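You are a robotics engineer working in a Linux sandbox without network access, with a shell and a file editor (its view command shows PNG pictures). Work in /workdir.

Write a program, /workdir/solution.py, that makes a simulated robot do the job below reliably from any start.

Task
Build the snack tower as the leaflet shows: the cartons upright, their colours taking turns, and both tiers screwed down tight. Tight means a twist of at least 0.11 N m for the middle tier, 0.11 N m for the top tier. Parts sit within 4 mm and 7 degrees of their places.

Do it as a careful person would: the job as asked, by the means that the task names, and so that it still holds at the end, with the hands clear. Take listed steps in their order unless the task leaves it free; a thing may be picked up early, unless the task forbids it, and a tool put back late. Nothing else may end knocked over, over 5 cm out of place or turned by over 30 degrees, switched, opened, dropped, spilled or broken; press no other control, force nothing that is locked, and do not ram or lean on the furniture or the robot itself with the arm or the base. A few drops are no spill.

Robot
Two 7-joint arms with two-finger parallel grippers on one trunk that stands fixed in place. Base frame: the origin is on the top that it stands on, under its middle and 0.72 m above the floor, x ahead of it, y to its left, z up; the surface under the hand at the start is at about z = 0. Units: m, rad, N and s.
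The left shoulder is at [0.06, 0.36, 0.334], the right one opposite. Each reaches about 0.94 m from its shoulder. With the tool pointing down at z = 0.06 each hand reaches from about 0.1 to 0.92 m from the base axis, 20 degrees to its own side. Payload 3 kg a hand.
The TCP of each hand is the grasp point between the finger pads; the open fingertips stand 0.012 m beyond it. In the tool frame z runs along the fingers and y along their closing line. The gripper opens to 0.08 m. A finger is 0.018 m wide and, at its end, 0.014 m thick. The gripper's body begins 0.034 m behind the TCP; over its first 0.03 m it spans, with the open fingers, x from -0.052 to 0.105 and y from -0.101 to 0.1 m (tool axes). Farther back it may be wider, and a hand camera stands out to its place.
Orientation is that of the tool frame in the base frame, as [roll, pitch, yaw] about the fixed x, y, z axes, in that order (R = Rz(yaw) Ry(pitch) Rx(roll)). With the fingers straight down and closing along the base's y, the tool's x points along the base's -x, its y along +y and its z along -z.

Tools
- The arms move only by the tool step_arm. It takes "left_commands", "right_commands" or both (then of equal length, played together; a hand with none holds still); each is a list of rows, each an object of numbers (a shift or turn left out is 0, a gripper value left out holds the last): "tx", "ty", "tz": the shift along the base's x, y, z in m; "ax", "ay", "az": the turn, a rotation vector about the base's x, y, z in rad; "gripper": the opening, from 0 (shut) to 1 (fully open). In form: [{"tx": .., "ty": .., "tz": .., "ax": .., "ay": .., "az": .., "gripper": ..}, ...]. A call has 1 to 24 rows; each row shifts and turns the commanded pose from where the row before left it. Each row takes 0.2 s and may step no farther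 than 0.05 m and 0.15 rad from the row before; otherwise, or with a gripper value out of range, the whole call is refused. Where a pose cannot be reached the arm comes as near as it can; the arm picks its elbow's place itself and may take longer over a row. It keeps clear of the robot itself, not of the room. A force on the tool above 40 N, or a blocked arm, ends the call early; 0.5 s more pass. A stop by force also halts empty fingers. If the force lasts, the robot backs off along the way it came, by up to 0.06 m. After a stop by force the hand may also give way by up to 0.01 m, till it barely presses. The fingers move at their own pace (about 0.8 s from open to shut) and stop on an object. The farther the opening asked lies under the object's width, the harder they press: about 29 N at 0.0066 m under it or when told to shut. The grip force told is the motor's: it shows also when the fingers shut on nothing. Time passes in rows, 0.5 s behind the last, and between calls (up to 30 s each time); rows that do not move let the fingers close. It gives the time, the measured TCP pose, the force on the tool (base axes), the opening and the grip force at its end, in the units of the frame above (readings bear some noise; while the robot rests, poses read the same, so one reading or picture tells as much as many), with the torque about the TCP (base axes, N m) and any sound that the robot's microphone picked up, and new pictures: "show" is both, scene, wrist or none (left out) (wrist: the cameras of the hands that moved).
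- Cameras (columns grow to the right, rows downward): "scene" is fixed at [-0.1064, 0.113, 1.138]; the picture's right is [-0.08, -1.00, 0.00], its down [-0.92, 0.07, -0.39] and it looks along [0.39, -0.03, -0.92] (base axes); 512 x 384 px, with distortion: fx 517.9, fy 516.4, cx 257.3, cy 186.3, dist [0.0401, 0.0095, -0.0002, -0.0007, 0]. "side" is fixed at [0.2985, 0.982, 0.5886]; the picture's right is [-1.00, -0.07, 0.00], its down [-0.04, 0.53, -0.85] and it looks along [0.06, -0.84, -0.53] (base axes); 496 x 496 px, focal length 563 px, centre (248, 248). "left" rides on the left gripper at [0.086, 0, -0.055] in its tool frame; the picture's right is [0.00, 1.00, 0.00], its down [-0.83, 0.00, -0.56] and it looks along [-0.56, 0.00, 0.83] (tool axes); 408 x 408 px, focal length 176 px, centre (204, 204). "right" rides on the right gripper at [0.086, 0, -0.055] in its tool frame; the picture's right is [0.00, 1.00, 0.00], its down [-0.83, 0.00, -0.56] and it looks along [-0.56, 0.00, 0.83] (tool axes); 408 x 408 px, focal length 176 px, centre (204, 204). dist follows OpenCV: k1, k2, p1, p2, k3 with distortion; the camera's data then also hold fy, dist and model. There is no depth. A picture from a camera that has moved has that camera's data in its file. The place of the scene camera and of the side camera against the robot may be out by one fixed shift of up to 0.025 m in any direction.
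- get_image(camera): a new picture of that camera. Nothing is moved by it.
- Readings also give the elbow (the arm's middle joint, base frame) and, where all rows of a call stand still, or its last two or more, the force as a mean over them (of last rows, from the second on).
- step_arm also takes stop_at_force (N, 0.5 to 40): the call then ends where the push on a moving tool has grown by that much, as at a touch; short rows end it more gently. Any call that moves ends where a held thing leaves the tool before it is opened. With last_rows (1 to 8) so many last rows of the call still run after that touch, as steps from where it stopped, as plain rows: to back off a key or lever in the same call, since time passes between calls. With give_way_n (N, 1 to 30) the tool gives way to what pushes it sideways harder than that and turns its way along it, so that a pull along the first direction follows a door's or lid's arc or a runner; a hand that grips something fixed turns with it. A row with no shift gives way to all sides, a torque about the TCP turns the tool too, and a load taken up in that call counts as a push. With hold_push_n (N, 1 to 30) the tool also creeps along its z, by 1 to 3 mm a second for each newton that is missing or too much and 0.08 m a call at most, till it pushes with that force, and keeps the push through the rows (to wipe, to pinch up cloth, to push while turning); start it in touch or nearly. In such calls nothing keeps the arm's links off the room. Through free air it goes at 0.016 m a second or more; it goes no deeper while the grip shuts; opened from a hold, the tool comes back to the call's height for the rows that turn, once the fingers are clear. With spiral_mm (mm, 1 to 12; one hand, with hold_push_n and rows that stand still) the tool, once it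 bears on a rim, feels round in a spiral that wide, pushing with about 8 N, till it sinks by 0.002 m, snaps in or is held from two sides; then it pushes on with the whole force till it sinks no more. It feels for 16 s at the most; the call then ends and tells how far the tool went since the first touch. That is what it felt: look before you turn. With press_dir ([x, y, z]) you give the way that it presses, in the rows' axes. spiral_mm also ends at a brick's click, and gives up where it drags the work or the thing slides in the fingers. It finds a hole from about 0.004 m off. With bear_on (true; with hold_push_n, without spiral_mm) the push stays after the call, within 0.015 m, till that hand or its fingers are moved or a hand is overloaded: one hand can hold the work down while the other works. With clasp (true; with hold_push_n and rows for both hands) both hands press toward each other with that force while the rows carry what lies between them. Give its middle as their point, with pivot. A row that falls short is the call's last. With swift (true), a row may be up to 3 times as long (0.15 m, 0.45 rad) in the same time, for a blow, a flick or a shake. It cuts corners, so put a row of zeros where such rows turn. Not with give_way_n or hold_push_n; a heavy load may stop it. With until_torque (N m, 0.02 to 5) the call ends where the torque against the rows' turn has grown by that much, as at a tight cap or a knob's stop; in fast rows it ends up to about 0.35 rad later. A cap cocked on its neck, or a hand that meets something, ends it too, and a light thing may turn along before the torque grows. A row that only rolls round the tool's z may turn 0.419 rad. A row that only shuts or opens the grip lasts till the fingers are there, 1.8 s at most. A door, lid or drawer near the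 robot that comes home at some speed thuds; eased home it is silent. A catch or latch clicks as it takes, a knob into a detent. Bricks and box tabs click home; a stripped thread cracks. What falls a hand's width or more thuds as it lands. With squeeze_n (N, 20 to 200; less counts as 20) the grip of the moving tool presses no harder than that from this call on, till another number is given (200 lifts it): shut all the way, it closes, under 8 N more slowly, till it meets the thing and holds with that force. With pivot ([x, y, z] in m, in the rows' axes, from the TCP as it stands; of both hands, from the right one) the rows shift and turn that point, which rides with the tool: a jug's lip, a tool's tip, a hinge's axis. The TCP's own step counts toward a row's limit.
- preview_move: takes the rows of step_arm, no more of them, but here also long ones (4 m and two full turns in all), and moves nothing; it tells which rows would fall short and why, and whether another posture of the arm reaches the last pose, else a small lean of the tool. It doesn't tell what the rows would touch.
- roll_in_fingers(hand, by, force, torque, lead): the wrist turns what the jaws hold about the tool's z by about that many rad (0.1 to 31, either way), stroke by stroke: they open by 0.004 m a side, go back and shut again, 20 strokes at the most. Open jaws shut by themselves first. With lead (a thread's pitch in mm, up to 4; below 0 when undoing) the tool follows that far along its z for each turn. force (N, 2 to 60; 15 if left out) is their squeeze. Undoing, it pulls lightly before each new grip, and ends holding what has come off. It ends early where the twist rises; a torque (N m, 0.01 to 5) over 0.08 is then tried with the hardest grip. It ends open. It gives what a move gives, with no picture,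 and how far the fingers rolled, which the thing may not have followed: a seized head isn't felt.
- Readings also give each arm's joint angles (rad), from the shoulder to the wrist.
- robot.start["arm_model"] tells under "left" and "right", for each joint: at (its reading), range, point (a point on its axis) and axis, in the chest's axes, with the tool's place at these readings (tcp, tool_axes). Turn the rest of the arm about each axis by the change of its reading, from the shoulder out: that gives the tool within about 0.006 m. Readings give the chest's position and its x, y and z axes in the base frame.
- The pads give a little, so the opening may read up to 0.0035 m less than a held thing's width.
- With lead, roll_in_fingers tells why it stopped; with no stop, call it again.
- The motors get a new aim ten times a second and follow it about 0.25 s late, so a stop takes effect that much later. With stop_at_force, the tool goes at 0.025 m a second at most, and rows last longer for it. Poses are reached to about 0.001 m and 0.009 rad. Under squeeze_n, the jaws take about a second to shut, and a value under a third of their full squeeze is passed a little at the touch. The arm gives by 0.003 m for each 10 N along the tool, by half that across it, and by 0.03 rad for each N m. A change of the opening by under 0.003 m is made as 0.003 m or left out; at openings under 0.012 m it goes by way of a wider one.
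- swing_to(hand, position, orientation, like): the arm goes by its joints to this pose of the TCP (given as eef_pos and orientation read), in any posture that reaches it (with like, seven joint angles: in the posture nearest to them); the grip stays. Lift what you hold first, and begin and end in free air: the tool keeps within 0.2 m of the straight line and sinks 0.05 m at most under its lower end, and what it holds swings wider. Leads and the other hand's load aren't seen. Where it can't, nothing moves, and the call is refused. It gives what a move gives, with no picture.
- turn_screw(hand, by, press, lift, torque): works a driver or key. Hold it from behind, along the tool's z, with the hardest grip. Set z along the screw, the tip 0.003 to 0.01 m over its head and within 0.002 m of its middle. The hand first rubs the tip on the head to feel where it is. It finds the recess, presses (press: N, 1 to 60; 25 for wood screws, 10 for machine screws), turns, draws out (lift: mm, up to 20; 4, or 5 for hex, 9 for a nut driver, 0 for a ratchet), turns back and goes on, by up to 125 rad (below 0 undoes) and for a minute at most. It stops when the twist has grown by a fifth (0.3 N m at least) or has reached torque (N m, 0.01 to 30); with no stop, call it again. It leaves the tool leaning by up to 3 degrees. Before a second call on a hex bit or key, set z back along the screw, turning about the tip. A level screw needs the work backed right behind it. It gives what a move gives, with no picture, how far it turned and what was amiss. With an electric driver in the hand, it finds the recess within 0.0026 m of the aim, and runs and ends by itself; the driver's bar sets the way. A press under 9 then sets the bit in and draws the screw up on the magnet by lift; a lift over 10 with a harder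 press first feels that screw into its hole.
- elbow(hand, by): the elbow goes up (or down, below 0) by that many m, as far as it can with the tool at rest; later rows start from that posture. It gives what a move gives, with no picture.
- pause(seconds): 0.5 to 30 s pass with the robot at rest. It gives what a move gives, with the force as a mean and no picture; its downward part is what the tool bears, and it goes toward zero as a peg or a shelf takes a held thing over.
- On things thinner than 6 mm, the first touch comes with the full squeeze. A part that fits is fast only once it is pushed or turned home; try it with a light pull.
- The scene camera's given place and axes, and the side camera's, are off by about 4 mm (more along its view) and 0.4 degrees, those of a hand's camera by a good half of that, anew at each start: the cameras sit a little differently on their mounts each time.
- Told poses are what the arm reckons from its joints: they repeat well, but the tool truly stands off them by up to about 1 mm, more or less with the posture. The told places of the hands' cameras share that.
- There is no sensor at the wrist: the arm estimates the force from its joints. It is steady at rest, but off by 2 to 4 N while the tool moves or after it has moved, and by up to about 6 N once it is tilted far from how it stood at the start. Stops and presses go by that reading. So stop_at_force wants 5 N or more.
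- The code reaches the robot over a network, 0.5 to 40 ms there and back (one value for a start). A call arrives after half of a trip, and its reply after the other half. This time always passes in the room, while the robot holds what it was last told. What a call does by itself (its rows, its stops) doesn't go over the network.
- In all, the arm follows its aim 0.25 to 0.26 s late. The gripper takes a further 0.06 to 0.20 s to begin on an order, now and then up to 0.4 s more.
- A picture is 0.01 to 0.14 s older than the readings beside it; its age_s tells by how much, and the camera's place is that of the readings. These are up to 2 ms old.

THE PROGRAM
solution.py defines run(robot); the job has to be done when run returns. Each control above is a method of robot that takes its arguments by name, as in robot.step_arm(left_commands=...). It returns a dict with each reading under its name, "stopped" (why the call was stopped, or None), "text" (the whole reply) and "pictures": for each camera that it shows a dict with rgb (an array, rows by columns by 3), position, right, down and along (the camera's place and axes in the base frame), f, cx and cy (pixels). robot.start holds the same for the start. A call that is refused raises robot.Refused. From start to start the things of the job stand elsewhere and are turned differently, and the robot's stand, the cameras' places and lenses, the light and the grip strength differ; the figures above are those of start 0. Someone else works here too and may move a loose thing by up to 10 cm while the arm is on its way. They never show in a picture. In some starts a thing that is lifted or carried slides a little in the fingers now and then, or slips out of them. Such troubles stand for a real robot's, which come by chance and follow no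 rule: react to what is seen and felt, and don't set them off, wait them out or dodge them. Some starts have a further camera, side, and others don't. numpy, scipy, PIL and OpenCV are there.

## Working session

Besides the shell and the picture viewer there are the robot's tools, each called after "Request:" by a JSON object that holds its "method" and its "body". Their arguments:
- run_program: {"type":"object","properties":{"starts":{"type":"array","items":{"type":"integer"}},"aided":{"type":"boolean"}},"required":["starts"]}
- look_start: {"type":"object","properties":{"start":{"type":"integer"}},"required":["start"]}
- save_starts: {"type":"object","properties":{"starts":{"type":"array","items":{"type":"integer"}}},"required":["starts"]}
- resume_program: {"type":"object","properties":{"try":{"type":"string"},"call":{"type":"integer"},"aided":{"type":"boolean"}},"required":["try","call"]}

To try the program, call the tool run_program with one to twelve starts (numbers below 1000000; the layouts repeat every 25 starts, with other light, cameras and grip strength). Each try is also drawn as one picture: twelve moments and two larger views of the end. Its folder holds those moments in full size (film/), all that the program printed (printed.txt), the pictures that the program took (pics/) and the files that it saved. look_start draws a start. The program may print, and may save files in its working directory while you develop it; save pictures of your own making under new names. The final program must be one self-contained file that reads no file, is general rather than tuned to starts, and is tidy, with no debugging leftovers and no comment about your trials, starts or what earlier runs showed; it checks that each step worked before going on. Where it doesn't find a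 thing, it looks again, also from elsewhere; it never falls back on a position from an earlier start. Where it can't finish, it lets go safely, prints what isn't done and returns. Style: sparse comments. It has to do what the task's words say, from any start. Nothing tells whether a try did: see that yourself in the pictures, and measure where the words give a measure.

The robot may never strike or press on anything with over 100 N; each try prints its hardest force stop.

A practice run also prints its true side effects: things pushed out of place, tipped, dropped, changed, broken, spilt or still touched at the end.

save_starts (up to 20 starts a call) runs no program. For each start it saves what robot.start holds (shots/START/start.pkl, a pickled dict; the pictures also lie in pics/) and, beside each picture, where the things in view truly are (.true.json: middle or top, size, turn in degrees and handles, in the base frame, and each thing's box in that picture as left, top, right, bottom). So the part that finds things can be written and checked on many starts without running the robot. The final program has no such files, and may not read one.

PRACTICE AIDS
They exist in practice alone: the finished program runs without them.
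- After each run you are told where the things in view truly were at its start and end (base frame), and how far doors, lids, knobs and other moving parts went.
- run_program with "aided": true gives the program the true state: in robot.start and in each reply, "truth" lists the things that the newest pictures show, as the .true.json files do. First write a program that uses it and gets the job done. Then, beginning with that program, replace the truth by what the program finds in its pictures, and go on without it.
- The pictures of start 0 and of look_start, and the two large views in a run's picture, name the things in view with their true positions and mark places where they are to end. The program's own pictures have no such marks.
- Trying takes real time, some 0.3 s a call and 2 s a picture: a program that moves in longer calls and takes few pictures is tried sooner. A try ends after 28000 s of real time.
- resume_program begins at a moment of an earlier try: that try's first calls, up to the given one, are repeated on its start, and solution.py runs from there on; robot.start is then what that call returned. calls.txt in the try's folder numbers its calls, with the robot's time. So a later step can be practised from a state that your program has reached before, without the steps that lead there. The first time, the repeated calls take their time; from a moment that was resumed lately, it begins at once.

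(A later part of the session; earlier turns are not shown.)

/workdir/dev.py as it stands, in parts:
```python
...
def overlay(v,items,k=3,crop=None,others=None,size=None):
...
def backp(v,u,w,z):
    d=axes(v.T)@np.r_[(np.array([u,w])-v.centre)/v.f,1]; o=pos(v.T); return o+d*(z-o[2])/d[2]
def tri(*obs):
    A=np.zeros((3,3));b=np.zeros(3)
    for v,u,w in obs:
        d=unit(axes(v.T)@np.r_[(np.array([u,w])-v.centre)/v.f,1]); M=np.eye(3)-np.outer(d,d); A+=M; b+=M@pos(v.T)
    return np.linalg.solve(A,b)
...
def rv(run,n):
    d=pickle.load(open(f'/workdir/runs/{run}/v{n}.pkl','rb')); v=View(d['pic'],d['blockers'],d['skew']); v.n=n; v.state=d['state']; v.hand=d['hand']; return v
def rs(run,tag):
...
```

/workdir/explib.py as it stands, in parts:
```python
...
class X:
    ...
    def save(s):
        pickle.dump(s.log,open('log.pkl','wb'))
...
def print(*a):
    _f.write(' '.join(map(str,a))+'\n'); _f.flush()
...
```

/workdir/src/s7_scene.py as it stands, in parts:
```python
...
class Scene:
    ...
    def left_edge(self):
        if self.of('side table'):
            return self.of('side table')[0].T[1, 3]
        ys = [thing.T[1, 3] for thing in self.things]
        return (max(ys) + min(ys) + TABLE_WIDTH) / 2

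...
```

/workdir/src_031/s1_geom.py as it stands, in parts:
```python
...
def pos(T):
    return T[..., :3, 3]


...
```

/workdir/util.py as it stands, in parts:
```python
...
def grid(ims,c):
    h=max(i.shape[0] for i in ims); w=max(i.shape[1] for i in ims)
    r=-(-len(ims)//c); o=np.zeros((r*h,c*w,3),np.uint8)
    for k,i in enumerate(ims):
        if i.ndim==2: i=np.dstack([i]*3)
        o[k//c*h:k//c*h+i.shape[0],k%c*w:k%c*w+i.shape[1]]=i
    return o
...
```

View /workdir/v/a.png

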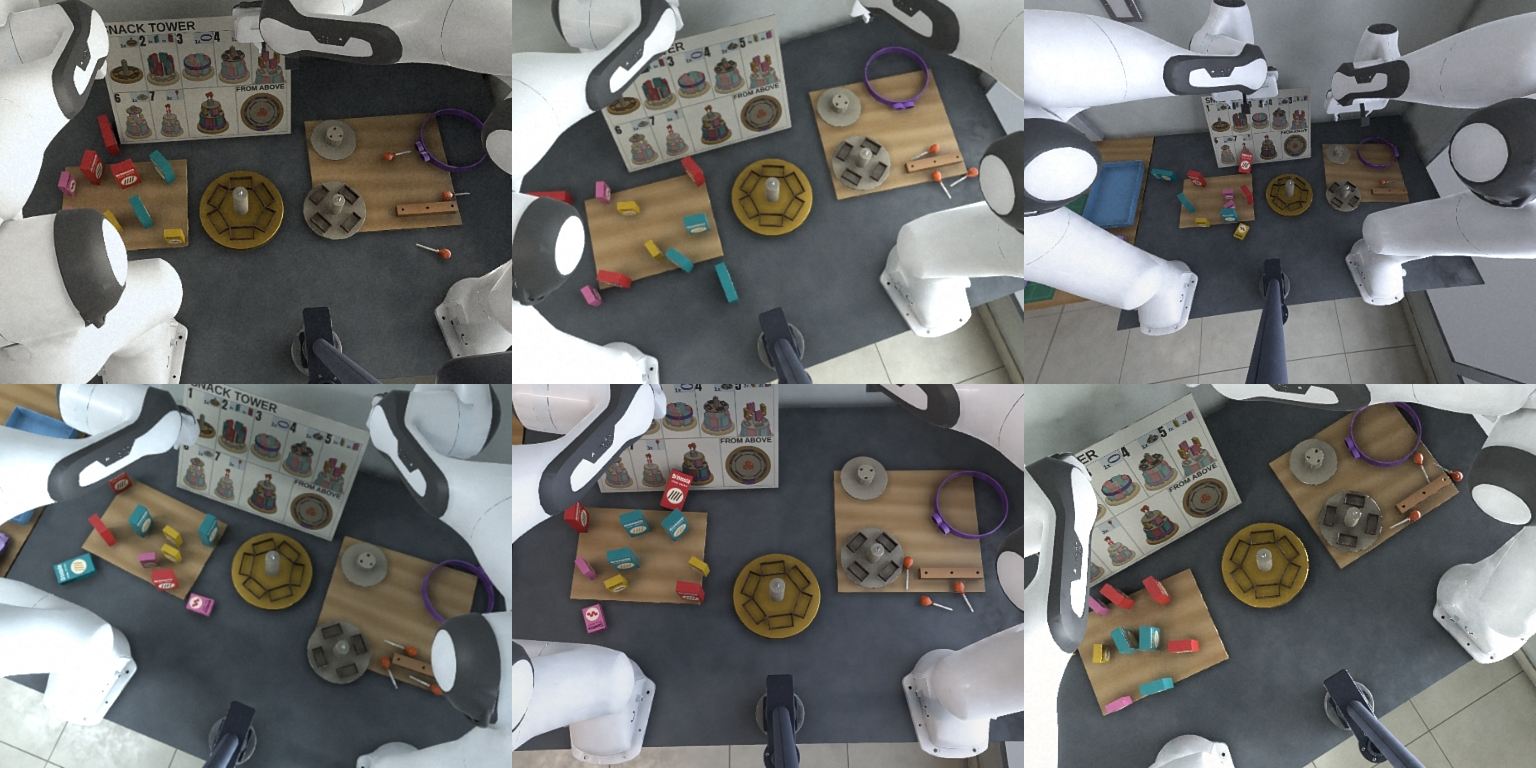

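```bash
cd /workdir && export OMP_NUM_THREADS=1 && cat > a1.py <<'E'
from dev import *
ims=[]
for r,ns in (('031_start126',(1,3,82,83)),('031_start140',(1,3))):
  for n in ns:
    v=rv(r,n); ims.append(overlay(v,[],1.5 if False else 2,size=612)); print(r,n,v.hand,pos(v.T))
save('a',grid(ims,3))
E
python a1.py
```

```text
031_start126 1 left [0.2959 0.5494 0.3251]
031_start126 3 left [0.4921 0.5175 0.3451]
031_start126 82 left [0.558  0.382  0.2311]
031_start126 83 left [0.5551 0.5675 0.2305]
031_start140 1 left [0.2977 0.5501 0.3246]
031_start140 3 left [0.4916 0.5162 0.3454]
```

View /workdir/v/a.png

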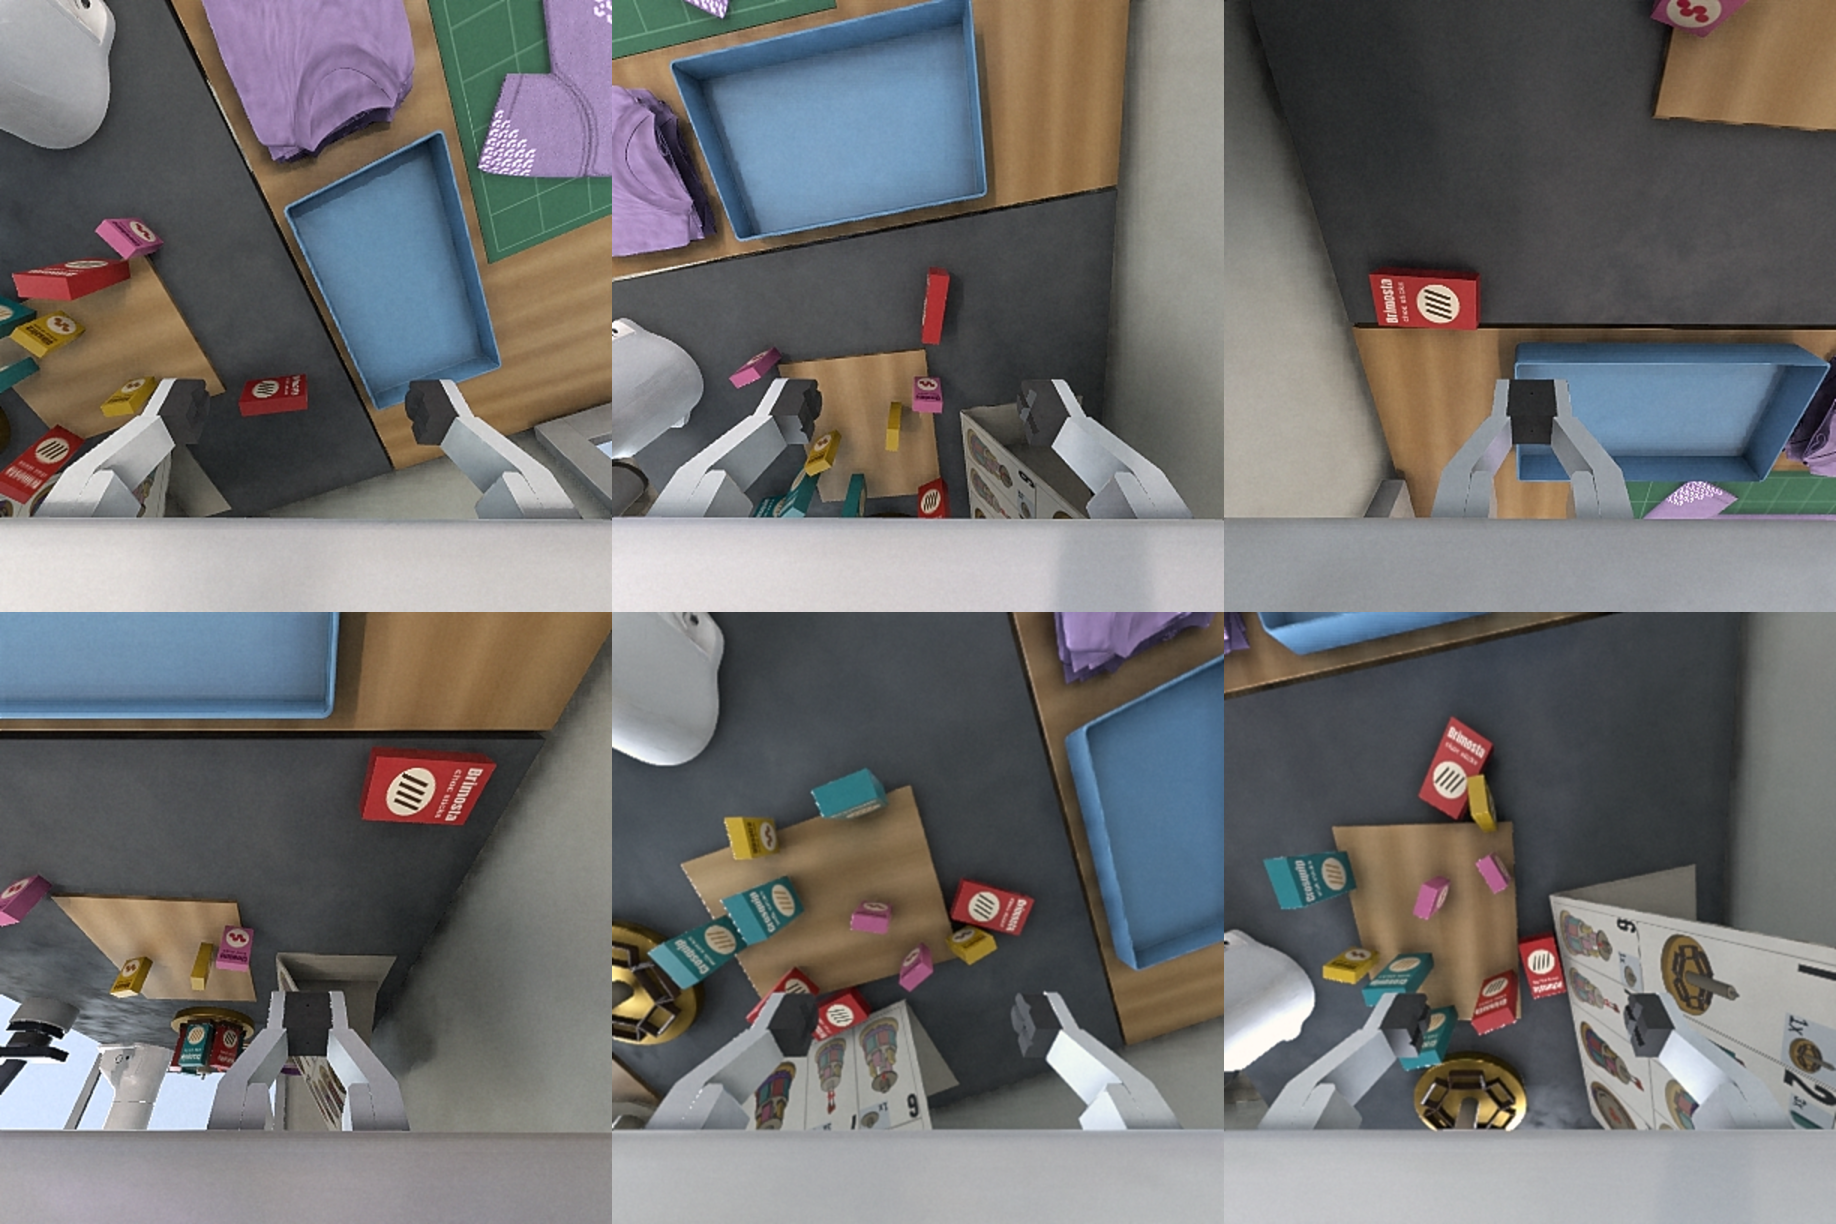

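```bash
cd /workdir && export OMP_NUM_THREADS=1 && cat > a1.py <<'E'
from dev import *
r='031_start126'; a,b,c,d=[rv(r,n) for n in (1,3,82,83)]
k=1.5
for p,q in (((288,210),(122,238)),((440,131),(61,62)),((379,407),(373,195)),((272,160),(85,232))):
    print(tri((a,p[0]/k,p[1]/k),(b,q[0]/k,q[1]/k)))
print(tri((b,373/k,195/k),(d,333/k,(716-612)/k)))
print(backp(b,(1117-612)/k,190/k,0), backp(d,548/k,(735-612)/k,0))
r='031_start140'; a,b=[rv(r,n) for n in (1,3)]
print(rs(r,'end').left_edge(), backp(a,(1135-612)/k,(966-612)/k,0.0),backp(a,(1082-612)/k,(728-612)/k,0.06),backp(a,(1125-612)/k,(1045-612)/k,0))
E
python a1.py; sed -n 1,114p src/s5_arm.py | cut -c1-160
```

```text
[0.2858 0.531  0.0366]
[0.2835 0.6997 0.0214]
[0.5745 0.5281 0.0212]
[0.2366 0.5412 0.024 ]
[0.572  0.5248 0.0271]
[0.7373 0.5024 0.    ] [ 0.7338  0.5086 -0.    ]
0.7086730937177362 [0.5973 0.7447 0.    ] [0.2883 0.7085 0.06  ] [0.7354 0.7055 0.    ]


# ---------------------------------------------------------------- arm kinematics

HANDS = ('left', 'right')
OTHER = {'left': 'right', 'right': 'left'}
SHOULDER = {'left': at(0.06, 0.36, 0.334), 'right': at(0.06, -0.36, 0.334)}
SENSE = {'left': np.array([-1, 1, -1, 1, -1, 1, -1]), 'right': np.ones(7)}
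LOWEST = np.array([-2.862, -1.728, -2.862, 0.105, -2.862, -0.576, -3.648])
HIGHEST = np.array([2.862, 1.728, 2.862, 3.037, 2.862, 3.124, 2.077])
UPPER_ARM, FOREARM, WRIST, FLANGE = at(0.0825, 0, 0.316), at(-0.0825, 0, 0.384), at(-0.088), at(z=0.207)
LINK_BALLS = np.array([
    (0, 0, -0.01, -0.11, 0.06), (0, 0, -0.045, -0.055, 0.06), (0, 0, -0.075, 0, 0.06), (0, 0, -0.02, 0, 0.06),
    (1, 0, 0.03, 0, 0.06), (1, 0, 0.075, 0, 0.06), (1, 0, 0.045, 0.055, 0.06), (1, 0, 0.01, 0.115, 0.06),
    (1, 0, 0, 0.17, 0.06), (2, 0, 0, 0.22, 0.058), (2, 0.02, 0.01, 0.27, 0.058), (2, 0.0825, 0.058, 0.316, 0.058),
    (3, 0, 0, 0, 0.06), (3, 0, -0.058, 0, 0.06), (3, -0.0625, -0.01, 0.049, 0.06), (3, -0.0825, 0, 0.094, 0.06),
    (4, 0, 0, -0.22, 0.06), (4, 0, 0.04, -0.17, 0.055), (4, 0, 0.08, -0.12, 0.04), (4, 0, 0.09, -0.065, 0.04),
    (4, 0, 0.075, 0, 0.058), (5, 0, 0.01, 0, 0.06), (5, -0.044, 0, 0, 0.058), (5, -0.088, 0, -0.035, 0.056),
    (5, -0.088, 0, 0.02, 0.052)])
FIRST_FOREARM_BALL = 16
POLE = join(drum(0.05, 0, 1.0), block((0, 0.09), (-0.025, 0.025), (0, 0.2)), block((-0.1, 0.07), (-0.15, 0.15), (0.75, 1)))
FOOT = {hand: moved(join(block((-0.154, 0.03), (-0.095, 0.095), (0, 0.03)), drum(0.071, 0, 0.39),
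                         grown(drum(0.001, 0.06, 0.16), 0.096)), T @ at(z=-0.334))
        for hand, T in SHOULDER.items()}
PARKED, READY = np.array([0, -0.65, 0, 1.85, 0, 1.6, 0]), np.array([0, -0.4, 0, 2.35, 0, 1.2, 0])


def link_frames(hand, q):
    """The frames of the seven links and of the tool, for rows of joint angles."""
    T, frames = SHOULDER[hand], []
    for k, angle in enumerate((q * SENSE[hand]).T):
        T = T @ {3: UPPER_ARM, 4: FOREARM, 6: WRIST}.get(k, np.eye(4)) @ turn(2 - k % 2, angle)
        frames.append(T)
    return np.stack(frames + [T @ FLANGE], -3)


def tool_at(hand, q):
    return link_frames(hand, q)[..., 7, :, :]


def arm_solids(hand, q, carried=join()):
    frames = link_frames(hand, q)
    balls = np.zeros((len(q), len(LINK_BALLS)), SOLID)
    balls['T'] = frames[:, LINK_BALLS[:, 0].astype(int)] @ at(*LINK_BALLS[:, 1:4].T)
    balls['grow'] = LINK_BALLS[:, 4]
    return join(balls, moved(carried, frames[:, 7]))


def joint_margin(q):
    return np.minimum(q - LOWEST, HIGHEST - q).min(-1)


def awkwardness(q):
    crowded = np.maximum(0.45 - np.minimum(q - LOWEST, HIGHEST - q), 0)
    return (5 * dot(crowded, crowded) + 0.5 * q[..., 2] ** 2 + 0.1 * q[..., 0] ** 2 + 0.12 * q[..., 4] ** 2
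            + 3 * np.maximum(1.1 - q[..., 3], 0) ** 2)


def postures(hand, T):
    """Joint angles that put the tool at a pose, the least awkward first."""
    q7 = np.arange(LOWEST[6] + 0.12, HIGHEST[6] - 0.12, 0.06) * SENSE[hand][6]
    wrist = inv(SHOULDER[hand]) @ T @ inv(FLANGE) @ rz(-q7) @ inv(WRIST)
    upper, fore = pos(UPPER_ARM), pos(FOREARM)
    with np.errstate(invalid='ignore'):
        bend = np.arccos((norm(pos(wrist)) ** 2 - upper @ upper - fore @ fore) / (2 * norm(upper) * norm(fore)))
        q4 = bend + np.arccos(unit(upper) @ unit(fore))
        u, v = -(upper @ axes(ry(q4))) - fore, pos(inv(wrist))
        q6 = np.arctan2(-v[:, 0], v[:, 2]) + np.arccos(u[:, 2] / np.hypot(v[:, 0], v[:, 2])) * [[1], [-1]]
        q5 = np.arctan2(0, u[:, 0]) - np.arctan2(v[:, 1], np.cos(q6) * v[:, 0] + np.sin(q6) * v[:, 2])
        R = wrist @ ry(-q6) @ rz(-q5) @ ry(-q4)
        side = np.array([1, -1])[:, None, None]
        q = np.stack(np.broadcast_arrays(np.arctan2(side * R[..., 1, 2], side * R[..., 0, 2]), side * lean(R),
                                         np.arctan2(side * R[..., 2, 1], -side * R[..., 2, 0]), q4,
                                         (q5 + np.pi) % (2 * np.pi) - np.pi, (q6 + 2) % (2 * np.pi) - 2, q7), -1)
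        q = q.reshape(-1, 7) * SENSE[hand]
        q = q[(joint_margin(q) > 0.12) & (q[:, 3] > 0.65) & (np.abs(q[:, 2]) < np.where(q[:, 3] < 2.7, 1.6, 1.1))]
    return q[np.argsort(awkwardness(q))]


def jacobian(hand, q, aim):
    frames = link_frames(hand, q)
    spin = frames[np.arange(7), :3, 2 - np.arange(7) % 2] * SENSE[hand][:, None]
    return np.hstack([cross(spin, pos(frames[7]) - pos(frames[:7])), spin]), offset(aim, frames[7])


def follow(hand, q, goal, step=0.02):
    """The postures along a straight move of the tool by the least joint motion, or None."""
    T = tool_at(hand, q)
    way = offset(goal, T)
    count = int(max(norm(way[:3]) / step, norm(way[3:]) / 0.2)) + 1
    path = [q]
    for k in range(count):
        aim = nudged(T, way * (k + 1) / count)
        for _ in range(2 if k < count - 1 else 3):
            J, error = jacobian(hand, q, aim)
            q = q + J @ np.linalg.solve(J.T @ J + 1e-6 * np.eye(6), error)
        cramped = joint_margin(q) < min(0.09, joint_margin(path[0]) - 0.01) or q[3] < 0.6
        if cramped or norm(error) > 0.01 or np.abs(q - path[-1]).max() > 0.35:
            return None
        path.append(q)


def eased(hand, start, goal):
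    """A posture near another that brings the tool close to a pose, leaning it where the joints ask for that."""
    q, weight = start, 1 / np.array([0.01, 0.01, 0.005, 0.1, 0.1, 0.1]) ** 2
    for _ in range(8):
        J, error = jacobian(hand, q, goal)
        back = np.clip(q, LOWEST + 0.2, HIGHEST - 0.2) - q
        step = np.linalg.solve(J * weight @ J.T + np.diag(4 + 600 * (back != 0)), J * weight @ error + 4 * (start - q) + 600 * back)
        q = np.clip(q + step / max(1, np.abs(step).max() / 0.3), LOWEST + 0.1, HIGHEST - 0.1)
        if np.abs(step).max() < 0.02:
            break
    return q
```

```bash
cd /workdir && grep "^MOVE\|SETBACK\|SEATED\|FOUND\|CRASH\|Error" runs/031_start140/out.txt | cut -c1-170 | sed -n 1,400p | awk '{print NR": "$0}' | sed -n 25,135p
```

```text
25: MOVE seat red[0.22  0.588 0.044] lean 1 -> [0.27  0.132 0.064] lean 0 left cost 0.6 w22 tilt 20/20 [0.1s] real 827
26:  SEATED red (0.1 -0.2 0.1|0.1 -0.3 179.9)
27: MOVE seat hoop[ 0.386 -0.324  0.008] lean 0 -> [0.316 0.093 0.106] lean 0 right cost 0.3 w2 tilt 0/0 [0.1s] real 893
28:  SEATED hoop (-1.8 -0.6 -1.3|-0.6 -0.6 -0.0)
29:  FOUND [0.4s] hoop[0.32 0.09 0.03] q0.85 seated missing {}
30: MOVE seat middle[ 0.233 -0.125  0.008] lean 0 -> [0.316 0.092 0.116] lean 0 left cost 0.1 w30 tilt 0/0 [0.0s] real 985
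31: MOVE seat pink[0.58  0.569 0.028] lean 1 -> [0.335 0.049 0.145] lean 0 left cost 0.2 w38 tilt 1/0 [0.4s] real 1144
32:  SEATED pink (0.2 -0.7 0.1|1.5 -2.7 -179.3)
33: MOVE seat yellow[0.38  0.309 0.036] lean 1 -> [0.361 0.111 0.145] lean 0 left cost 0.5 w38 tilt 11/10 [0.4s] real 1231
34:  SEATED yellow (0.7 0.7 0.1|1.3 -1.9 -0.9)
35: MOVE seat pink[0.365 0.461 0.036] lean 0 -> [0.298 0.136 0.145] lean 0 left cost 0.5 w38 tilt 10/10 [0.3s] real 1309
36:  SEATED pink (0.3 -0.5 0.0|-0.8 3.6 179.5)
37: MOVE seat yellow[0.235 0.39  0.036] lean 1 -> [0.273 0.073 0.145] lean 0 right cost 1.3 w17 tilt 20/20 [0.1s] real 1375
38:  SEATED yellow (0.9 0.3 0.0|-1.0 -0.7 0.2)
39: MOVE seat top[ 0.524 -0.109  0.008] lean 7 -> [0.317 0.092 0.182] lean 0 right cost 0.1 w40 tilt 7/0 [0.0s] real 1452
40: MOVE seat lollipop[ 0.428 -0.203  0.018] lean 82 -> [0.318 0.101 0.266] lean 0 right cost 1.5 w21 tilt 10/72 [0.4s] real 1655
41: SETBACK things are not where they were
42:  SEATED lollipop (0.7 -3.8 -0.2|0.2 2.1 -0.0)
43: MOVE rake lollipop[0.318 0.101 0.258] lean 0 -> [ 0.197 -0.349  0.057] lean 33 left cost 3.2 w21 tilt 0/33 [4.9s] real 1818
44:  FOUND [0.3s] lollipop[ 0.21 -0.33  0.01] q0.85 missing {}
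45: SETBACK the stick did not go in
46:  SEATED lollipop (-5.1 2.6 0.8|0.0 0.0 0.0)
47: MOVE roll lollipop[ 0.234 -0.295  0.018] lean 82 -> [ 0.205 -0.288  0.018] lean 82 left cost 5.0 w0 tilt 30/30 [1.1s] real 2111
48: SETBACK a swing fell short
49:  FOUND [0.0s] missing {}
50: MOVE aside lollipop[ 0.22  -0.292  0.019] lean 82 -> [ 0.43  -0.209  0.022] lean 82 left cost 5.4 w4 tilt 0/0 [1.1s] real 2182
51: SETBACK things are not where they were
52: MOVE aside lollipop[ 0.222 -0.286  0.019] lean 82 -> [ 0.43  -0.209  0.022] lean 82 left cost 5.0 w4 tilt 20/20 [0.9s] real 2198
53: SETBACK the fingers met something
54:  FOUND [0.3s] lollipop[ 0.18 -0.27  0.01] q0.79 missing {}
55: MOVE seat lollipop[ 0.185 -0.268  0.01 ] lean 82 -> [0.318 0.101 0.266] lean 0 left cost 5.3 w21 tilt 10/92 [0.7s] real 2260
56:  SEATED lollipop (4.1 -0.5 0.1|0.0 0.0 0.0)
57: MOVE roll lollipop[ 0.209 -0.329  0.01 ] lean 83 -> [ 0.182 -0.338  0.018] lean 83 left cost 9.4 w0 tilt 30/30 [1.2s] real 2412
58: MOVE roll lollipop[ 0.195 -0.333  0.014] lean 82 -> [ 0.224 -0.33   0.006] lean 82 left cost 9.6 w0 tilt 33/33 [1.4s] real 2453
59: SETBACK things are not where they were
60: MOVE roll lollipop[ 0.194 -0.336  0.011] lean 82 -> [ 0.221 -0.326  0.003] lean 82 left cost 13.5 w0 tilt 30/30 [1.3s] real 2459
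61: MOVE aside lollipop[ 0.207 -0.331  0.006] lean 82 -> [ 0.44  -0.131  0.022] lean 82 left cost 8.9 w4 tilt 10/10 [1.3s] real 2492
62: SETBACK things are not where they were
63: MOVE aside lollipop[ 0.207 -0.331  0.006] lean 82 -> [ 0.42  -0.291  0.022] lean 82 right cost 9.2 w4 tilt 40/40 [1.1s] real 2504
64: SETBACK things are not where they were
65: MOVE aside lollipop[ 0.208 -0.332  0.011] lean 82 -> [ 0.403 -0.201  0.022] lean 82 left cost 7.4 w4 tilt 30/30 [1.4s] real 2523
66: SETBACK the fingers met something
67: MOVE aside lollipop[ 0.208 -0.332  0.011] lean 83 -> [ 0.403 -0.201  0.022] lean 82 left cost 7.7 w4 tilt 30/30 [1.3s] real 2568
68: SETBACK the fingers met something
69: MOVE roll lollipop[ 0.208 -0.334  0.01 ] lean 82 -> [ 0.181 -0.344  0.018] lean 82 left cost 15.2 w0 tilt 30/30 [1.3s] real 2611
70: MOVE roll lollipop[ 0.192 -0.34   0.015] lean 82 -> [ 0.221 -0.339  0.007] lean 82 left cost 14.2 w0 tilt 30/30 [1.6s] real 2644
71: SETBACK things are not where they were
72: MOVE roll lollipop[ 0.189 -0.343  0.011] lean 68 -> [ 0.218 -0.341  0.003] lean 68 left cost 16.9 w0 tilt 30/30 [1.4s] real 2651
73:  FOUND [0.3s] lollipop[ 0.2  -0.34  0.01] q0.83 missing {}
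74: MOVE rake lollipop[0.322 0.078 0.258] lean 0 -> [ 0.235 -0.37   0.048] lean 45 right cost 3.3 w21 tilt 0/45 [7.3s] real 2698
75: SETBACK the fingers met something
76: MOVE seat lollipop[0.319 0.078 0.26 ] lean 4 -> [0.3   0.085 0.266] lean 0 right cost 1.0 w21 tilt 10/13 [0.4s] real 2742
77: SETBACK things are not where they were
78: MOVE seat lollipop[0.318 0.078 0.258] lean 11 -> [0.322 0.078 0.266] lean 0 left cost 1.3 w21 tilt 10/19 [0.3s] real 2747
79: SETBACK things are not where they were
80: MOVE seat lollipop[0.318 0.078 0.259] lean 13 -> [0.3   0.085 0.266] lean 0 right cost 1.3 w21 tilt 10/20 [0.3s] real 2781
81: SETBACK things are not where they were
82: MOVE seat lollipop[0.318 0.078 0.258] lean 6 -> [0.322 0.078 0.266] lean 0 left cost 1.3 w21 tilt 10/15 [0.3s] real 2796
83: SETBACK things are not where they were
84: MOVE seat lollipop[0.318 0.079 0.259] lean 10 -> [0.322 0.078 0.266] lean 0 left cost 1.5 w21 tilt 20/28 [0.4s] real 2815
85: SETBACK things are not where they were
86: MOVE seat lollipop[0.319 0.078 0.258] lean 8 -> [0.3   0.085 0.266] lean 0 right cost 1.6 w21 tilt 10/11 [0.3s] real 2831
87:  SEATED lollipop (1.4 -3.1 -0.2|0.0 0.0 0.0)
88: MOVE rake lollipop[0.318 0.101 0.258] lean 0 -> [ 0.235 -0.37   0.048] lean 45 right cost 3.5 w21 tilt 0/45 [6.1s] real 2970
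89: SETBACK things are not where they were
90: MOVE seat lollipop[0.323 0.1   0.258] lean 11 -> [0.318 0.101 0.266] lean 0 right cost 1.6 w21 tilt 10/19 [0.5s] real 2992
91:  SEATED lollipop (-3.2 -0.2 -0.2|0.0 0.0 0.0)
92: MOVE rake lollipop[0.318 0.101 0.258] lean 0 -> [ 0.224 -0.371  0.059] lean 30 right cost 3.7 w21 tilt 20/46 [5.3s] real 3108
93:  FOUND [0.3s] lollipop[ 0.21 -0.34  0.01] q0.83 missing {}
94:  SEATED lollipop (0.3 1.9 -0.2|-1.4 5.4 -0.0)
95: MOVE roll lollipop[ 0.208 -0.338  0.011] lean 80 -> [ 0.181 -0.349  0.019] lean 80 left cost 20.6 w0 tilt 33/33 [1.3s] real 3273
96: MOVE roll lollipop[ 0.195 -0.344  0.014] lean 81 -> [ 0.223 -0.339  0.007] lean 81 left cost 17.6 w0 tilt 33/33 [1.4s] real 3328
97: SETBACK things are not where they were
98: MOVE aside lollipop[ 0.193 -0.347  0.011] lean 71 -> [ 0.42  -0.291  0.022] lean 82 right cost 7.8 w4 tilt 10/11 [1.0s] real 3333
99: SETBACK the fingers met something
100: MOVE aside lollipop[ 0.194 -0.347  0.012] lean 74 -> [ 0.42  -0.291  0.022] lean 82 right cost 9.2 w4 tilt 10/9 [2.1s] real 3374
101: SETBACK things are not where they were
102: MOVE rake lollipop[0.3   0.085 0.258] lean 0 -> [ 0.216 -0.368  0.068] lean 0 left cost 3.5 w21 tilt 10/10 [4.3s] real 3388
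103: SETBACK things are not where they were
104: MOVE seat lollipop[0.297 0.086 0.259] lean 11 -> [0.3   0.085 0.266] lean 0 right cost 1.6 w21 tilt 20/31 [0.3s] real 3416
105: SETBACK things are not where they were
106:  FOUND [0.5s] teal[0.35 0.05 0.06] q0.47 missing {}
107:  FOUND [0.7s] lollipop[ 0.42 -0.13  0.02] q0.82 missing {'teal': 1}
108:  FOUND [0.6s] missing {'teal': 1}
109:  FOUND [0.5s] missing {'teal': 1}
110:  FOUND [0.8s] missing {'teal': 1}
111:  FOUND [0.9s] missing {'teal': 1}
112:  FOUND [0.7s] missing {'teal': 1}
113:  FOUND [0.7s] missing {'teal': 1}
114:  FOUND [0.2s] missing {'teal': 1}
115:  FOUND [0.2s] missing {'teal': 1}
116:  FOUND [0.2s] missing {'teal': 1}
117:  FOUND [0.3s] missing {'teal': 1}
118:  FOUND [0.3s] missing {'teal': 1}
119:  FOUND [0.5s] missing {'teal': 1}
120:  FOUND [0.6s] missing {'teal': 1}
121:  FOUND [1.2s] missing {'teal': 1}
122:  FOUND [1.1s] missing {'teal': 1}
123:  FOUND [1.4s] missing {'teal': 1}
124:  FOUND [1.7s] missing {'teal': 1}
125:  FOUND [1.7s] missing {'teal': 1}
126:  FOUND [0.2s] missing {'teal': 1}
127:  FOUND [0.3s] missing {'teal': 1}
128:  FOUND [0.3s] missing {'teal': 1}
129:  FOUND [0.4s] missing {'teal': 1}
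130:  FOUND [0.4s] missing {'teal': 1}
131:  FOUND [0.6s] missing {'teal': 1}
132:  FOUND [0.5s] missing {'teal': 1}
133:  FOUND [0.6s] missing {'teal': 1}
134:  FOUND [4.8s] missing {'teal': 1, 'red': 1}
135:  FOUND [4.8s] missing {'teal': 1, 'red': 1}
```

```bash
cd /workdir && export OMP_NUM_THREADS=1 && grep -n "^MOVE" runs/031_start140/out.txt | sed -n 19,27p | cut -c1-150; awk '/^MOVE rake/{c++} c==1' runs/031_start140/out.txt | cut -c1-170 | head -50
```

```text
404:MOVE seat pink[0.58  0.569 0.028] lean 1 -> [0.335 0.049 0.145] lean 0 left cost 0.2 w38 tilt 1/0 [0.4s] real 1144
435:MOVE seat yellow[0.38  0.309 0.036] lean 1 -> [0.361 0.111 0.145] lean 0 left cost 0.5 w38 tilt 11/10 [0.4s] real 1231
464:MOVE seat pink[0.365 0.461 0.036] lean 0 -> [0.298 0.136 0.145] lean 0 left cost 0.5 w38 tilt 10/10 [0.3s] real 1309
488:MOVE seat yellow[0.235 0.39  0.036] lean 1 -> [0.273 0.073 0.145] lean 0 right cost 1.3 w17 tilt 20/20 [0.1s] real 1375
515:MOVE seat top[ 0.524 -0.109  0.008] lean 7 -> [0.317 0.092 0.182] lean 0 right cost 0.1 w40 tilt 7/0 [0.0s] real 1452
560:MOVE seat lollipop[ 0.428 -0.203  0.018] lean 82 -> [0.318 0.101 0.266] lean 0 right cost 1.5 w21 tilt 10/72 [0.4s] real 1655
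630:MOVE rake lollipop[0.318 0.101 0.258] lean 0 -> [ 0.197 -0.349  0.057] lean 33 left cost 3.2 w21 tilt 0/33 [4.9s] real 1818
733:MOVE roll lollipop[ 0.234 -0.295  0.018] lean 82 -> [ 0.205 -0.288  0.018] lean 82 left cost 5.0 w0 tilt 30/30 [1.1s] real 2111
760:MOVE aside lollipop[ 0.22  -0.292  0.019] lean 82 -> [ 0.43  -0.209  0.022] lean 82 left cost 5.4 w4 tilt 0/0 [1.1s] real 2182
MOVE rake lollipop[0.318 0.101 0.258] lean 0 -> [ 0.197 -0.349  0.057] lean 33 left cost 3.2 w21 tilt 0/33 [4.9s] real 1818
   578 936.4 swin r dq 0.06 e(-0.5 0.1 0.2) q[ 0.4 -0.6  0.4  2.2 -2.2 -0.2 -0.7] z604.2 w30.5 
   579 938.6 swin r dq 0.02 e(0.5 0.1 0.0) q[ 0.2 -0.6  0.2  2.  -1.1  0.7 -0.7] z802.1 w30.5 
   580 940.8 swin r dq 0.01 e(-0.6 -0.2 0.1) q[ 0.  -0.6 -0.   1.8 -0.   1.6 -0.6] z686.8 w30.5 
   581 943.4 swin l dq 0.02 e(0.0 0.4 -0.2) q[ 0.7 -0.6  0.1  2.5  0.1  1.2  0.7] z377.2 w80.1 
   582 945.9 step l n1 g37.4 e(0.0 0.0 -0.1|0.0 0.0 0.0) F[-1.8, 1.6, 1.2] Tz -0.24 z377.1 w37.2 
  look v163 0.1s lollipop q0.69 d(1.8 -4.3 0.1|2.5 -1.7 0.0) err(2.3 -1.4 -0.8) tilt 3.0/4;
   584 950.2 step l n18 by(1.4 -4.4 -89.3|0.6 0.6 0.1) e(0.1 0.4 -1.0|-0.0 -0.1 -0.1) F[-2.4, 1.7, -0.3] Tz -0.07 z286.8 w37.2 
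  look v164 0.1s lollipop q0.69 d(0.0 0.5 0.1|-0.4 -2.5 -0.1) err(3.5 -1.1 -0.7) tilt 4.7/4;
   586 953.0 step l n11 by(-0.1 -0.2 -23.9|0.0 0.1 0.0) e(0.4 -0.4 0.0|-0.0 -0.1 -0.0) F[-1.7, 2.2, 2.2] Tz -0.06 z262.9 w37.2 
   587 954.7 step l n1 g0.0 e(0.0 0.2 -0.1|-0.1 0.0 0.0) F[-1.6, 2.6, 2.5] Tz -0.07 z262.8 w19.9 
   588 956.1 step l n4 by(0.0 0.0 40.0|0.0 0.0 0.0) e(-0.4 0.0 0.1|0.1 -0.0 -0.0) F[-3.2, -0.1, 1.8] Tz -0.35 z302.9 w19.9 
   589 957.1 swin l dq 0.01 e(-0.2 0.5 -0.2) q[ 0.7 -0.6  0.1  2.5  0.1  1.2  0.7] z392.4 w19.9 
  look v165 0.1s hold q0.69 (0.4 0.0 -0.1|0.0 0.0 0.0) err(0.7 -1.5 0.0) tilt 0.7/5;
   591 962.4 swin l dq 0.05 e(-0.1 -0.0 0.3) q[ 1.   0.7  0.3  1.6  0.5  0.8 -2.6] z176.3 w19.9 
  look v166 0.1s hold q0.69 (0.4 0.0 -0.1|0.0 0.0 0.0) err(-0.3 2.9 -2.1) tilt 33.4/38;
   593 966.8 step l n19 by(0.1 0.4 -90.0|0.4 0.0 -0.1) e(0.5 -0.1 0.1|-0.0 0.1 -0.1) F[-3.1, 0.4, 3.0] Tz -0.02 z86.4 w19.9 
   594 969.7 step l n12 by(-0.5 0.1 -26.1|0.0 -0.1 0.1) e(0.3 -0.4 0.4|-0.0 0.1 -0.1) F[-3.3, 0.0, 1.6] Tz -0.01 z60.7 w19.9 
   595 974.6 step l n22 by(54.6 2.9 -0.4|0.0 -0.1 0.1) e(-1.2 -0.3 -0.1|-0.1 0.3 -0.2) F[-2.4, -1.3, 2.3] Tz -0.08 z60.2 w19.9 
   596 975.8 step l n3 by(0.0 0.0 26.0|0.0 0.0 0.0) e(-0.2 -0.3 -0.1|0.2 -0.2 0.0) F[-1.7, -0.1, 2.3] Tz -0.22 z86.1 w19.9 
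   597 978.4 swin l dq 0.03 e(0.0 0.6 -0.5) q[ 1.1  0.4  0.2  1.8  0.2  0.8 -1.3] z206.4 w19.9 
  look v167 0.1s hold q0.69 (0.4 0.0 -0.1|0.0 0.0 0.0) err(-1.5 2.5 -1.3) tilt 15.1/19; DOUBT lollipop[ 0.17 -0.34  0.01]
   599 982.7 swin l dq 0.01 e(-0.1 -0.3 -0.4) q[1.  0.4 0.3 2.  0.1 0.8 1.2] z161.2 w19.9 
  look v168 0.1s hold q0.69 (0.4 0.0 -0.1|0.0 0.0 0.0) err(-0.8 -1.9 -0.4) tilt 9.9/9; DOUBT lollipop[ 0.17 -0.34  0.01]
   601 985.9 swin l dq 0.01 e(0.0 0.2 0.1) q[ 0.9  0.3  0.2  2.1  0.2  0.9 -0.5] z172.9 w19.9 
   602 988.6 swin l dq 0.00 e(-0.7 0.1 -0.6) q[ 1.   0.8  0.2  1.3  0.1  1.2 -2. ] z178.5 w19.9 
  look v169 0.1s hold q0.69 (0.4 0.0 -0.1|0.0 0.0 0.0) err(0.9 3.5 -1.1) tilt 14.8/19; DOUBT lollipop[ 0.17 -0.34  0.01]
 FOUND [0.3s] lollipop[ 0.21 -0.33  0.01] q0.85 missing {}
 PUT seat lollipop[ 0.284 -0.335  0.174] lean 15 -> [0.322 0.078 0.266] lean 0 left cost 0.0 w21 tilt 0 [0.0s]
   604 991.9 swin l dq 0.02 e(0.3 0.2 -0.0) q[ 0.7 -0.6  0.1  2.4  0.   1.2 -2.6] z399.4 w19.9 
   605 993.2 step r n1 g80.0 e(0.0 -0.1 -0.1|0.0 0.0 0.0) F[-0.4, -0.6, 1.8] Tz 0.14 z686.7 w80.1 
   606 994.7 swin l dq 0.02 e(0.2 0.3 -0.2) q[ 0.7 -0.6  0.1  2.4  0.   1.2 -2.6] z399.2 w19.9 
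   607 996.3 swin r dq 0.01 e(-0.0 0.5 0.2) q[ 0.  -0.6  0.2  1.8  0.   1.6 -0.4] z687.4 w80.1 
   608 999.6 swin r dq 0.07 e(0.4 -0.4 -0.3) q[ 0.6 -0.1 -0.2  2.8  2.   1.3 -0.3] z250.0 w80.1 
   609 1000.6 paus r {'seconds': 0.5} z250.2 w80.1 
  look v170 0.1s hold q0.69 (0.4 0.0 -0.1|0.0 0.0 0.0) err(2.0 2.6 -0.4) tilt 0.7/7;
   611 1001.6 swin l dq 0.02 e(-0.4 0.0 0.4) q[ 0.7 -0.5  0.1  2.5  0.   1.1 -2.6] z356.8 w19.9 
   612 1002.8 step l n3 by(0.4 -0.0 -12.4|0.2 -0.0 0.1) e(-0.0 -0.1 -0.6|0.1 0.1 0.1) F[-1.2, 1.7, 0.4] Tz -0.08 z343.8 w19.9 
   613 1003.8 paus r {'seconds': 0.5} z250.2 w80.1 
  look v171 0.1s hold q0.69 (0.4 0.0 -0.1|0.0 0.0 0.0) err(1.5 2.5 -0.7) tilt 0.5/7;
   615 1004.8 swin l dq 0.03 e(-0.2 -0.3 0.7) q[ 0.7 -0.6  0.1  2.4  0.   1.2 -2.6] z400.1 w19.9 
   616 1006.9 swin r dq 0.05 e(-0.2 -0.3 0.2) q[0.3 0.1 0.2 2.4 1.4 1.4 0.6] z242.6 w80.1 
   617 1007.9 paus r {'seconds': 0.5} z242.5 w80.1 
  look v172 0.1s hold q0.69 (0.4 0.0 -0.1|0.0 0.0 0.0) err(2.4 3.2 -0.7) tilt 0.5/7;
   619 1008.9 swin l dq 0.03 e(0.1 -0.4 0.2) q[ 0.7 -0.5  0.1  2.5  0.   1.1 -2.6] z356.6 w19.9 
   620 1010.0 step l n3 by(-0.1 0.4 -12.2|-0.0 0.0 -0.1) e(-0.1 0.5 -0.0|0.1 0.1 0.1) F[-2.7, 1.6, -0.8] Tz -0.05 z344.4 w19.9 
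   621 1011.0 paus r {'seconds': 0.5} z242.5 w80.1 
  look v173 0.1s hold q0.69 (0.4 0.0 -0.1|0.0 0.0 0.0) err(1.6 3.0 -0.3) tilt 0.5/7;
   623 1012.1 swin l dq 0.04 e(-0.1 0.0 -0.4) q[ 0.7 -0.6  0.1  2.4  0.   1.2 -2.6] z399.0 w19.9 
   624 1013.9 swin r dq 0.01 e(-0.1 0.2 0.1) q[0.2 0.5 0.3 2.  0.9 1.8 1.4] z249.4 w80.1 
```

```bash
cd /workdir && grep -n "^MOVE\|SETBACK\|PUT" runs/031_start149/out.txt | cut -c1-170 | tail -32
```

```text
10:MOVE seat red[0.462 0.446 0.051] lean 0 -> [ 0.366 -0.033  0.064] lean 0 left cost 0.0 w22 tilt 0/0 [0.6s] real 76
21: PUT seat red[0.462 0.446 0.168] lean 1 -> [ 0.366 -0.033  0.064] lean 0 left cost 0.0 w22 tilt 1 [0.0s]
34:MOVE seat red[0.437 0.24  0.051] lean 0 -> [0.4   0.068 0.064] lean 0 left cost 0.0 w22 tilt 0/0 [0.6s] real 137
45: PUT seat red[0.437 0.238 0.167] lean 3 -> [0.4   0.068 0.064] lean 0 left cost 0.0 w22 tilt 0 [0.0s]
58:MOVE seat teal[0.391 0.419 0.051] lean 0 -> [0.413 0.009 0.064] lean 0 left cost 0.1 w22 tilt 10/10 [0.5s] real 202
69: PUT seat teal[0.392 0.42  0.167] lean 1 -> [0.413 0.009 0.064] lean 0 left cost 0.0 w22 tilt 10 [0.0s]
82:MOVE seat red[0.427 0.368 0.052] lean 1 -> [0.297 0.047 0.064] lean 0 left cost 0.1 w22 tilt 1/0 [0.4s] real 265
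93: PUT seat red[0.429 0.368 0.167] lean 0 -> [0.297 0.047 0.064] lean 0 left cost 0.0 w22 tilt 1 [0.0s]
106:MOVE seat teal[0.349 0.34  0.051] lean 0 -> [0.343 0.088 0.064] lean 0 right cost 0.4 w22 tilt 10/10 [0.3s] real 329
119: PUT seat teal[0.349 0.34  0.167] lean 1 -> [0.343 0.088 0.064] lean 0 right cost 0.0 w22 tilt 10 [0.0s]
132:MOVE seat teal[0.193 0.165 0.011] lean 89 -> [ 0.309 -0.012  0.064] lean 0 left cost 3.5 w48 tilt 9/80 [0.3s] real 390
146: PUT seat teal[0.202 0.157 0.114] lean 82 -> [ 0.309 -0.012  0.064] lean 0 left cost 1.2 w48 tilt 79 [0.0s]
156:SETBACK stopped in row 9 (left hand): the force on the tool changed by as much as was asked; the commanded pose now lies on the row's line, as far along as the tool g
162: PUT seat teal[0.367 0.059 0.172] lean 86 -> [ 0.309 -0.012  0.064] lean 0 left cost 4.0 w48 tilt 76 [0.0s]
168:SETBACK stopped in row 9 (left hand): the force on the tool changed by as much as was asked; the commanded pose now lies on the row's line, as far along as the tool g
174: PUT seat teal[0.366 0.059 0.17 ] lean 82 -> [ 0.309 -0.012  0.064] lean 0 left cost 6.5 w48 tilt 72 [0.0s]
180:SETBACK stopped in row 8 (left hand): the force on the tool changed by as much as was asked; the commanded pose now lies on the row's line, as far along as the tool g
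186: PUT aside teal[0.365 0.059 0.168] lean 80 -> [0.4   0.372 0.019] lean 90 left cost 4.1 w48 tilt 20 [0.1s]
199:MOVE seat teal[0.4   0.372 0.019] lean 91 -> [ 0.309 -0.012  0.064] lean 0 left cost 3.3 w48 tilt 41/50 [0.1s] real 611
210: PUT seat teal[0.4   0.371 0.135] lean 91 -> [ 0.309 -0.012  0.064] lean 0 left cost 2.0 w48 tilt 50 [0.0s]
227:MOVE seat hoop[ 0.465 -0.45   0.009] lean 5 -> [0.355 0.028 0.106] lean 0 right cost 0.6 w2 tilt 5/0 [0.2s] real 682
242: PUT seat hoop[ 0.465 -0.45   0.131] lean 6 -> [0.355 0.028 0.106] lean 0 right cost 0.0 w2 tilt 1 [0.0s]
264:MOVE seat middle[ 0.251 -0.189  0.008] lean 0 -> [0.355 0.028 0.116] lean 0 left cost 0.1 w30 tilt 0/0 [0.0s] real 774
277: PUT seat middle[ 0.252 -0.19   0.124] lean 1 -> [0.355 0.028 0.116] lean 0 left cost 0.0 w30 tilt 0 [0.0s]
311:MOVE seat yellow[0.3   0.178 0.036] lean 1 -> [ 0.39  -0.004  0.145] lean 0 right cost 0.2 w38 tilt 1/0 [0.3s] real 958
324: PUT seat yellow[0.3   0.178 0.15 ] lean 1 -> [ 0.39  -0.004  0.145] lean 0 right cost 0.0 w38 tilt 1 [0.0s]
338:MOVE seat yellow[0.376 0.263 0.035] lean 0 -> [0.319 0.06  0.145] lean 0 left cost 0.3 w38 tilt 0/0 [0.3s] real 1026
350: PUT seat yellow[0.379 0.262 0.151] lean 6 -> [0.319 0.06  0.145] lean 0 left cost 0.0 w38 tilt 0 [0.0s]
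363:MOVE seat pink[0.286 0.422 0.035] lean 0 -> [0.387 0.063 0.145] lean 0 left cost 0.6 w38 tilt 30/30 [0.2s] real 1096
374: PUT seat pink[0.289 0.423 0.152] lean 4 -> [0.387 0.063 0.145] lean 0 left cost 0.2 w38 tilt 29 [0.0s]
387:MOVE aside pink[0.208 0.348 0.008] lean 90 -> [0.38  0.272 0.017] lean 90 left cost 5.7 w38 tilt 10/10 [1.2s] real 1159
394:SETBACK things are not where they were
```

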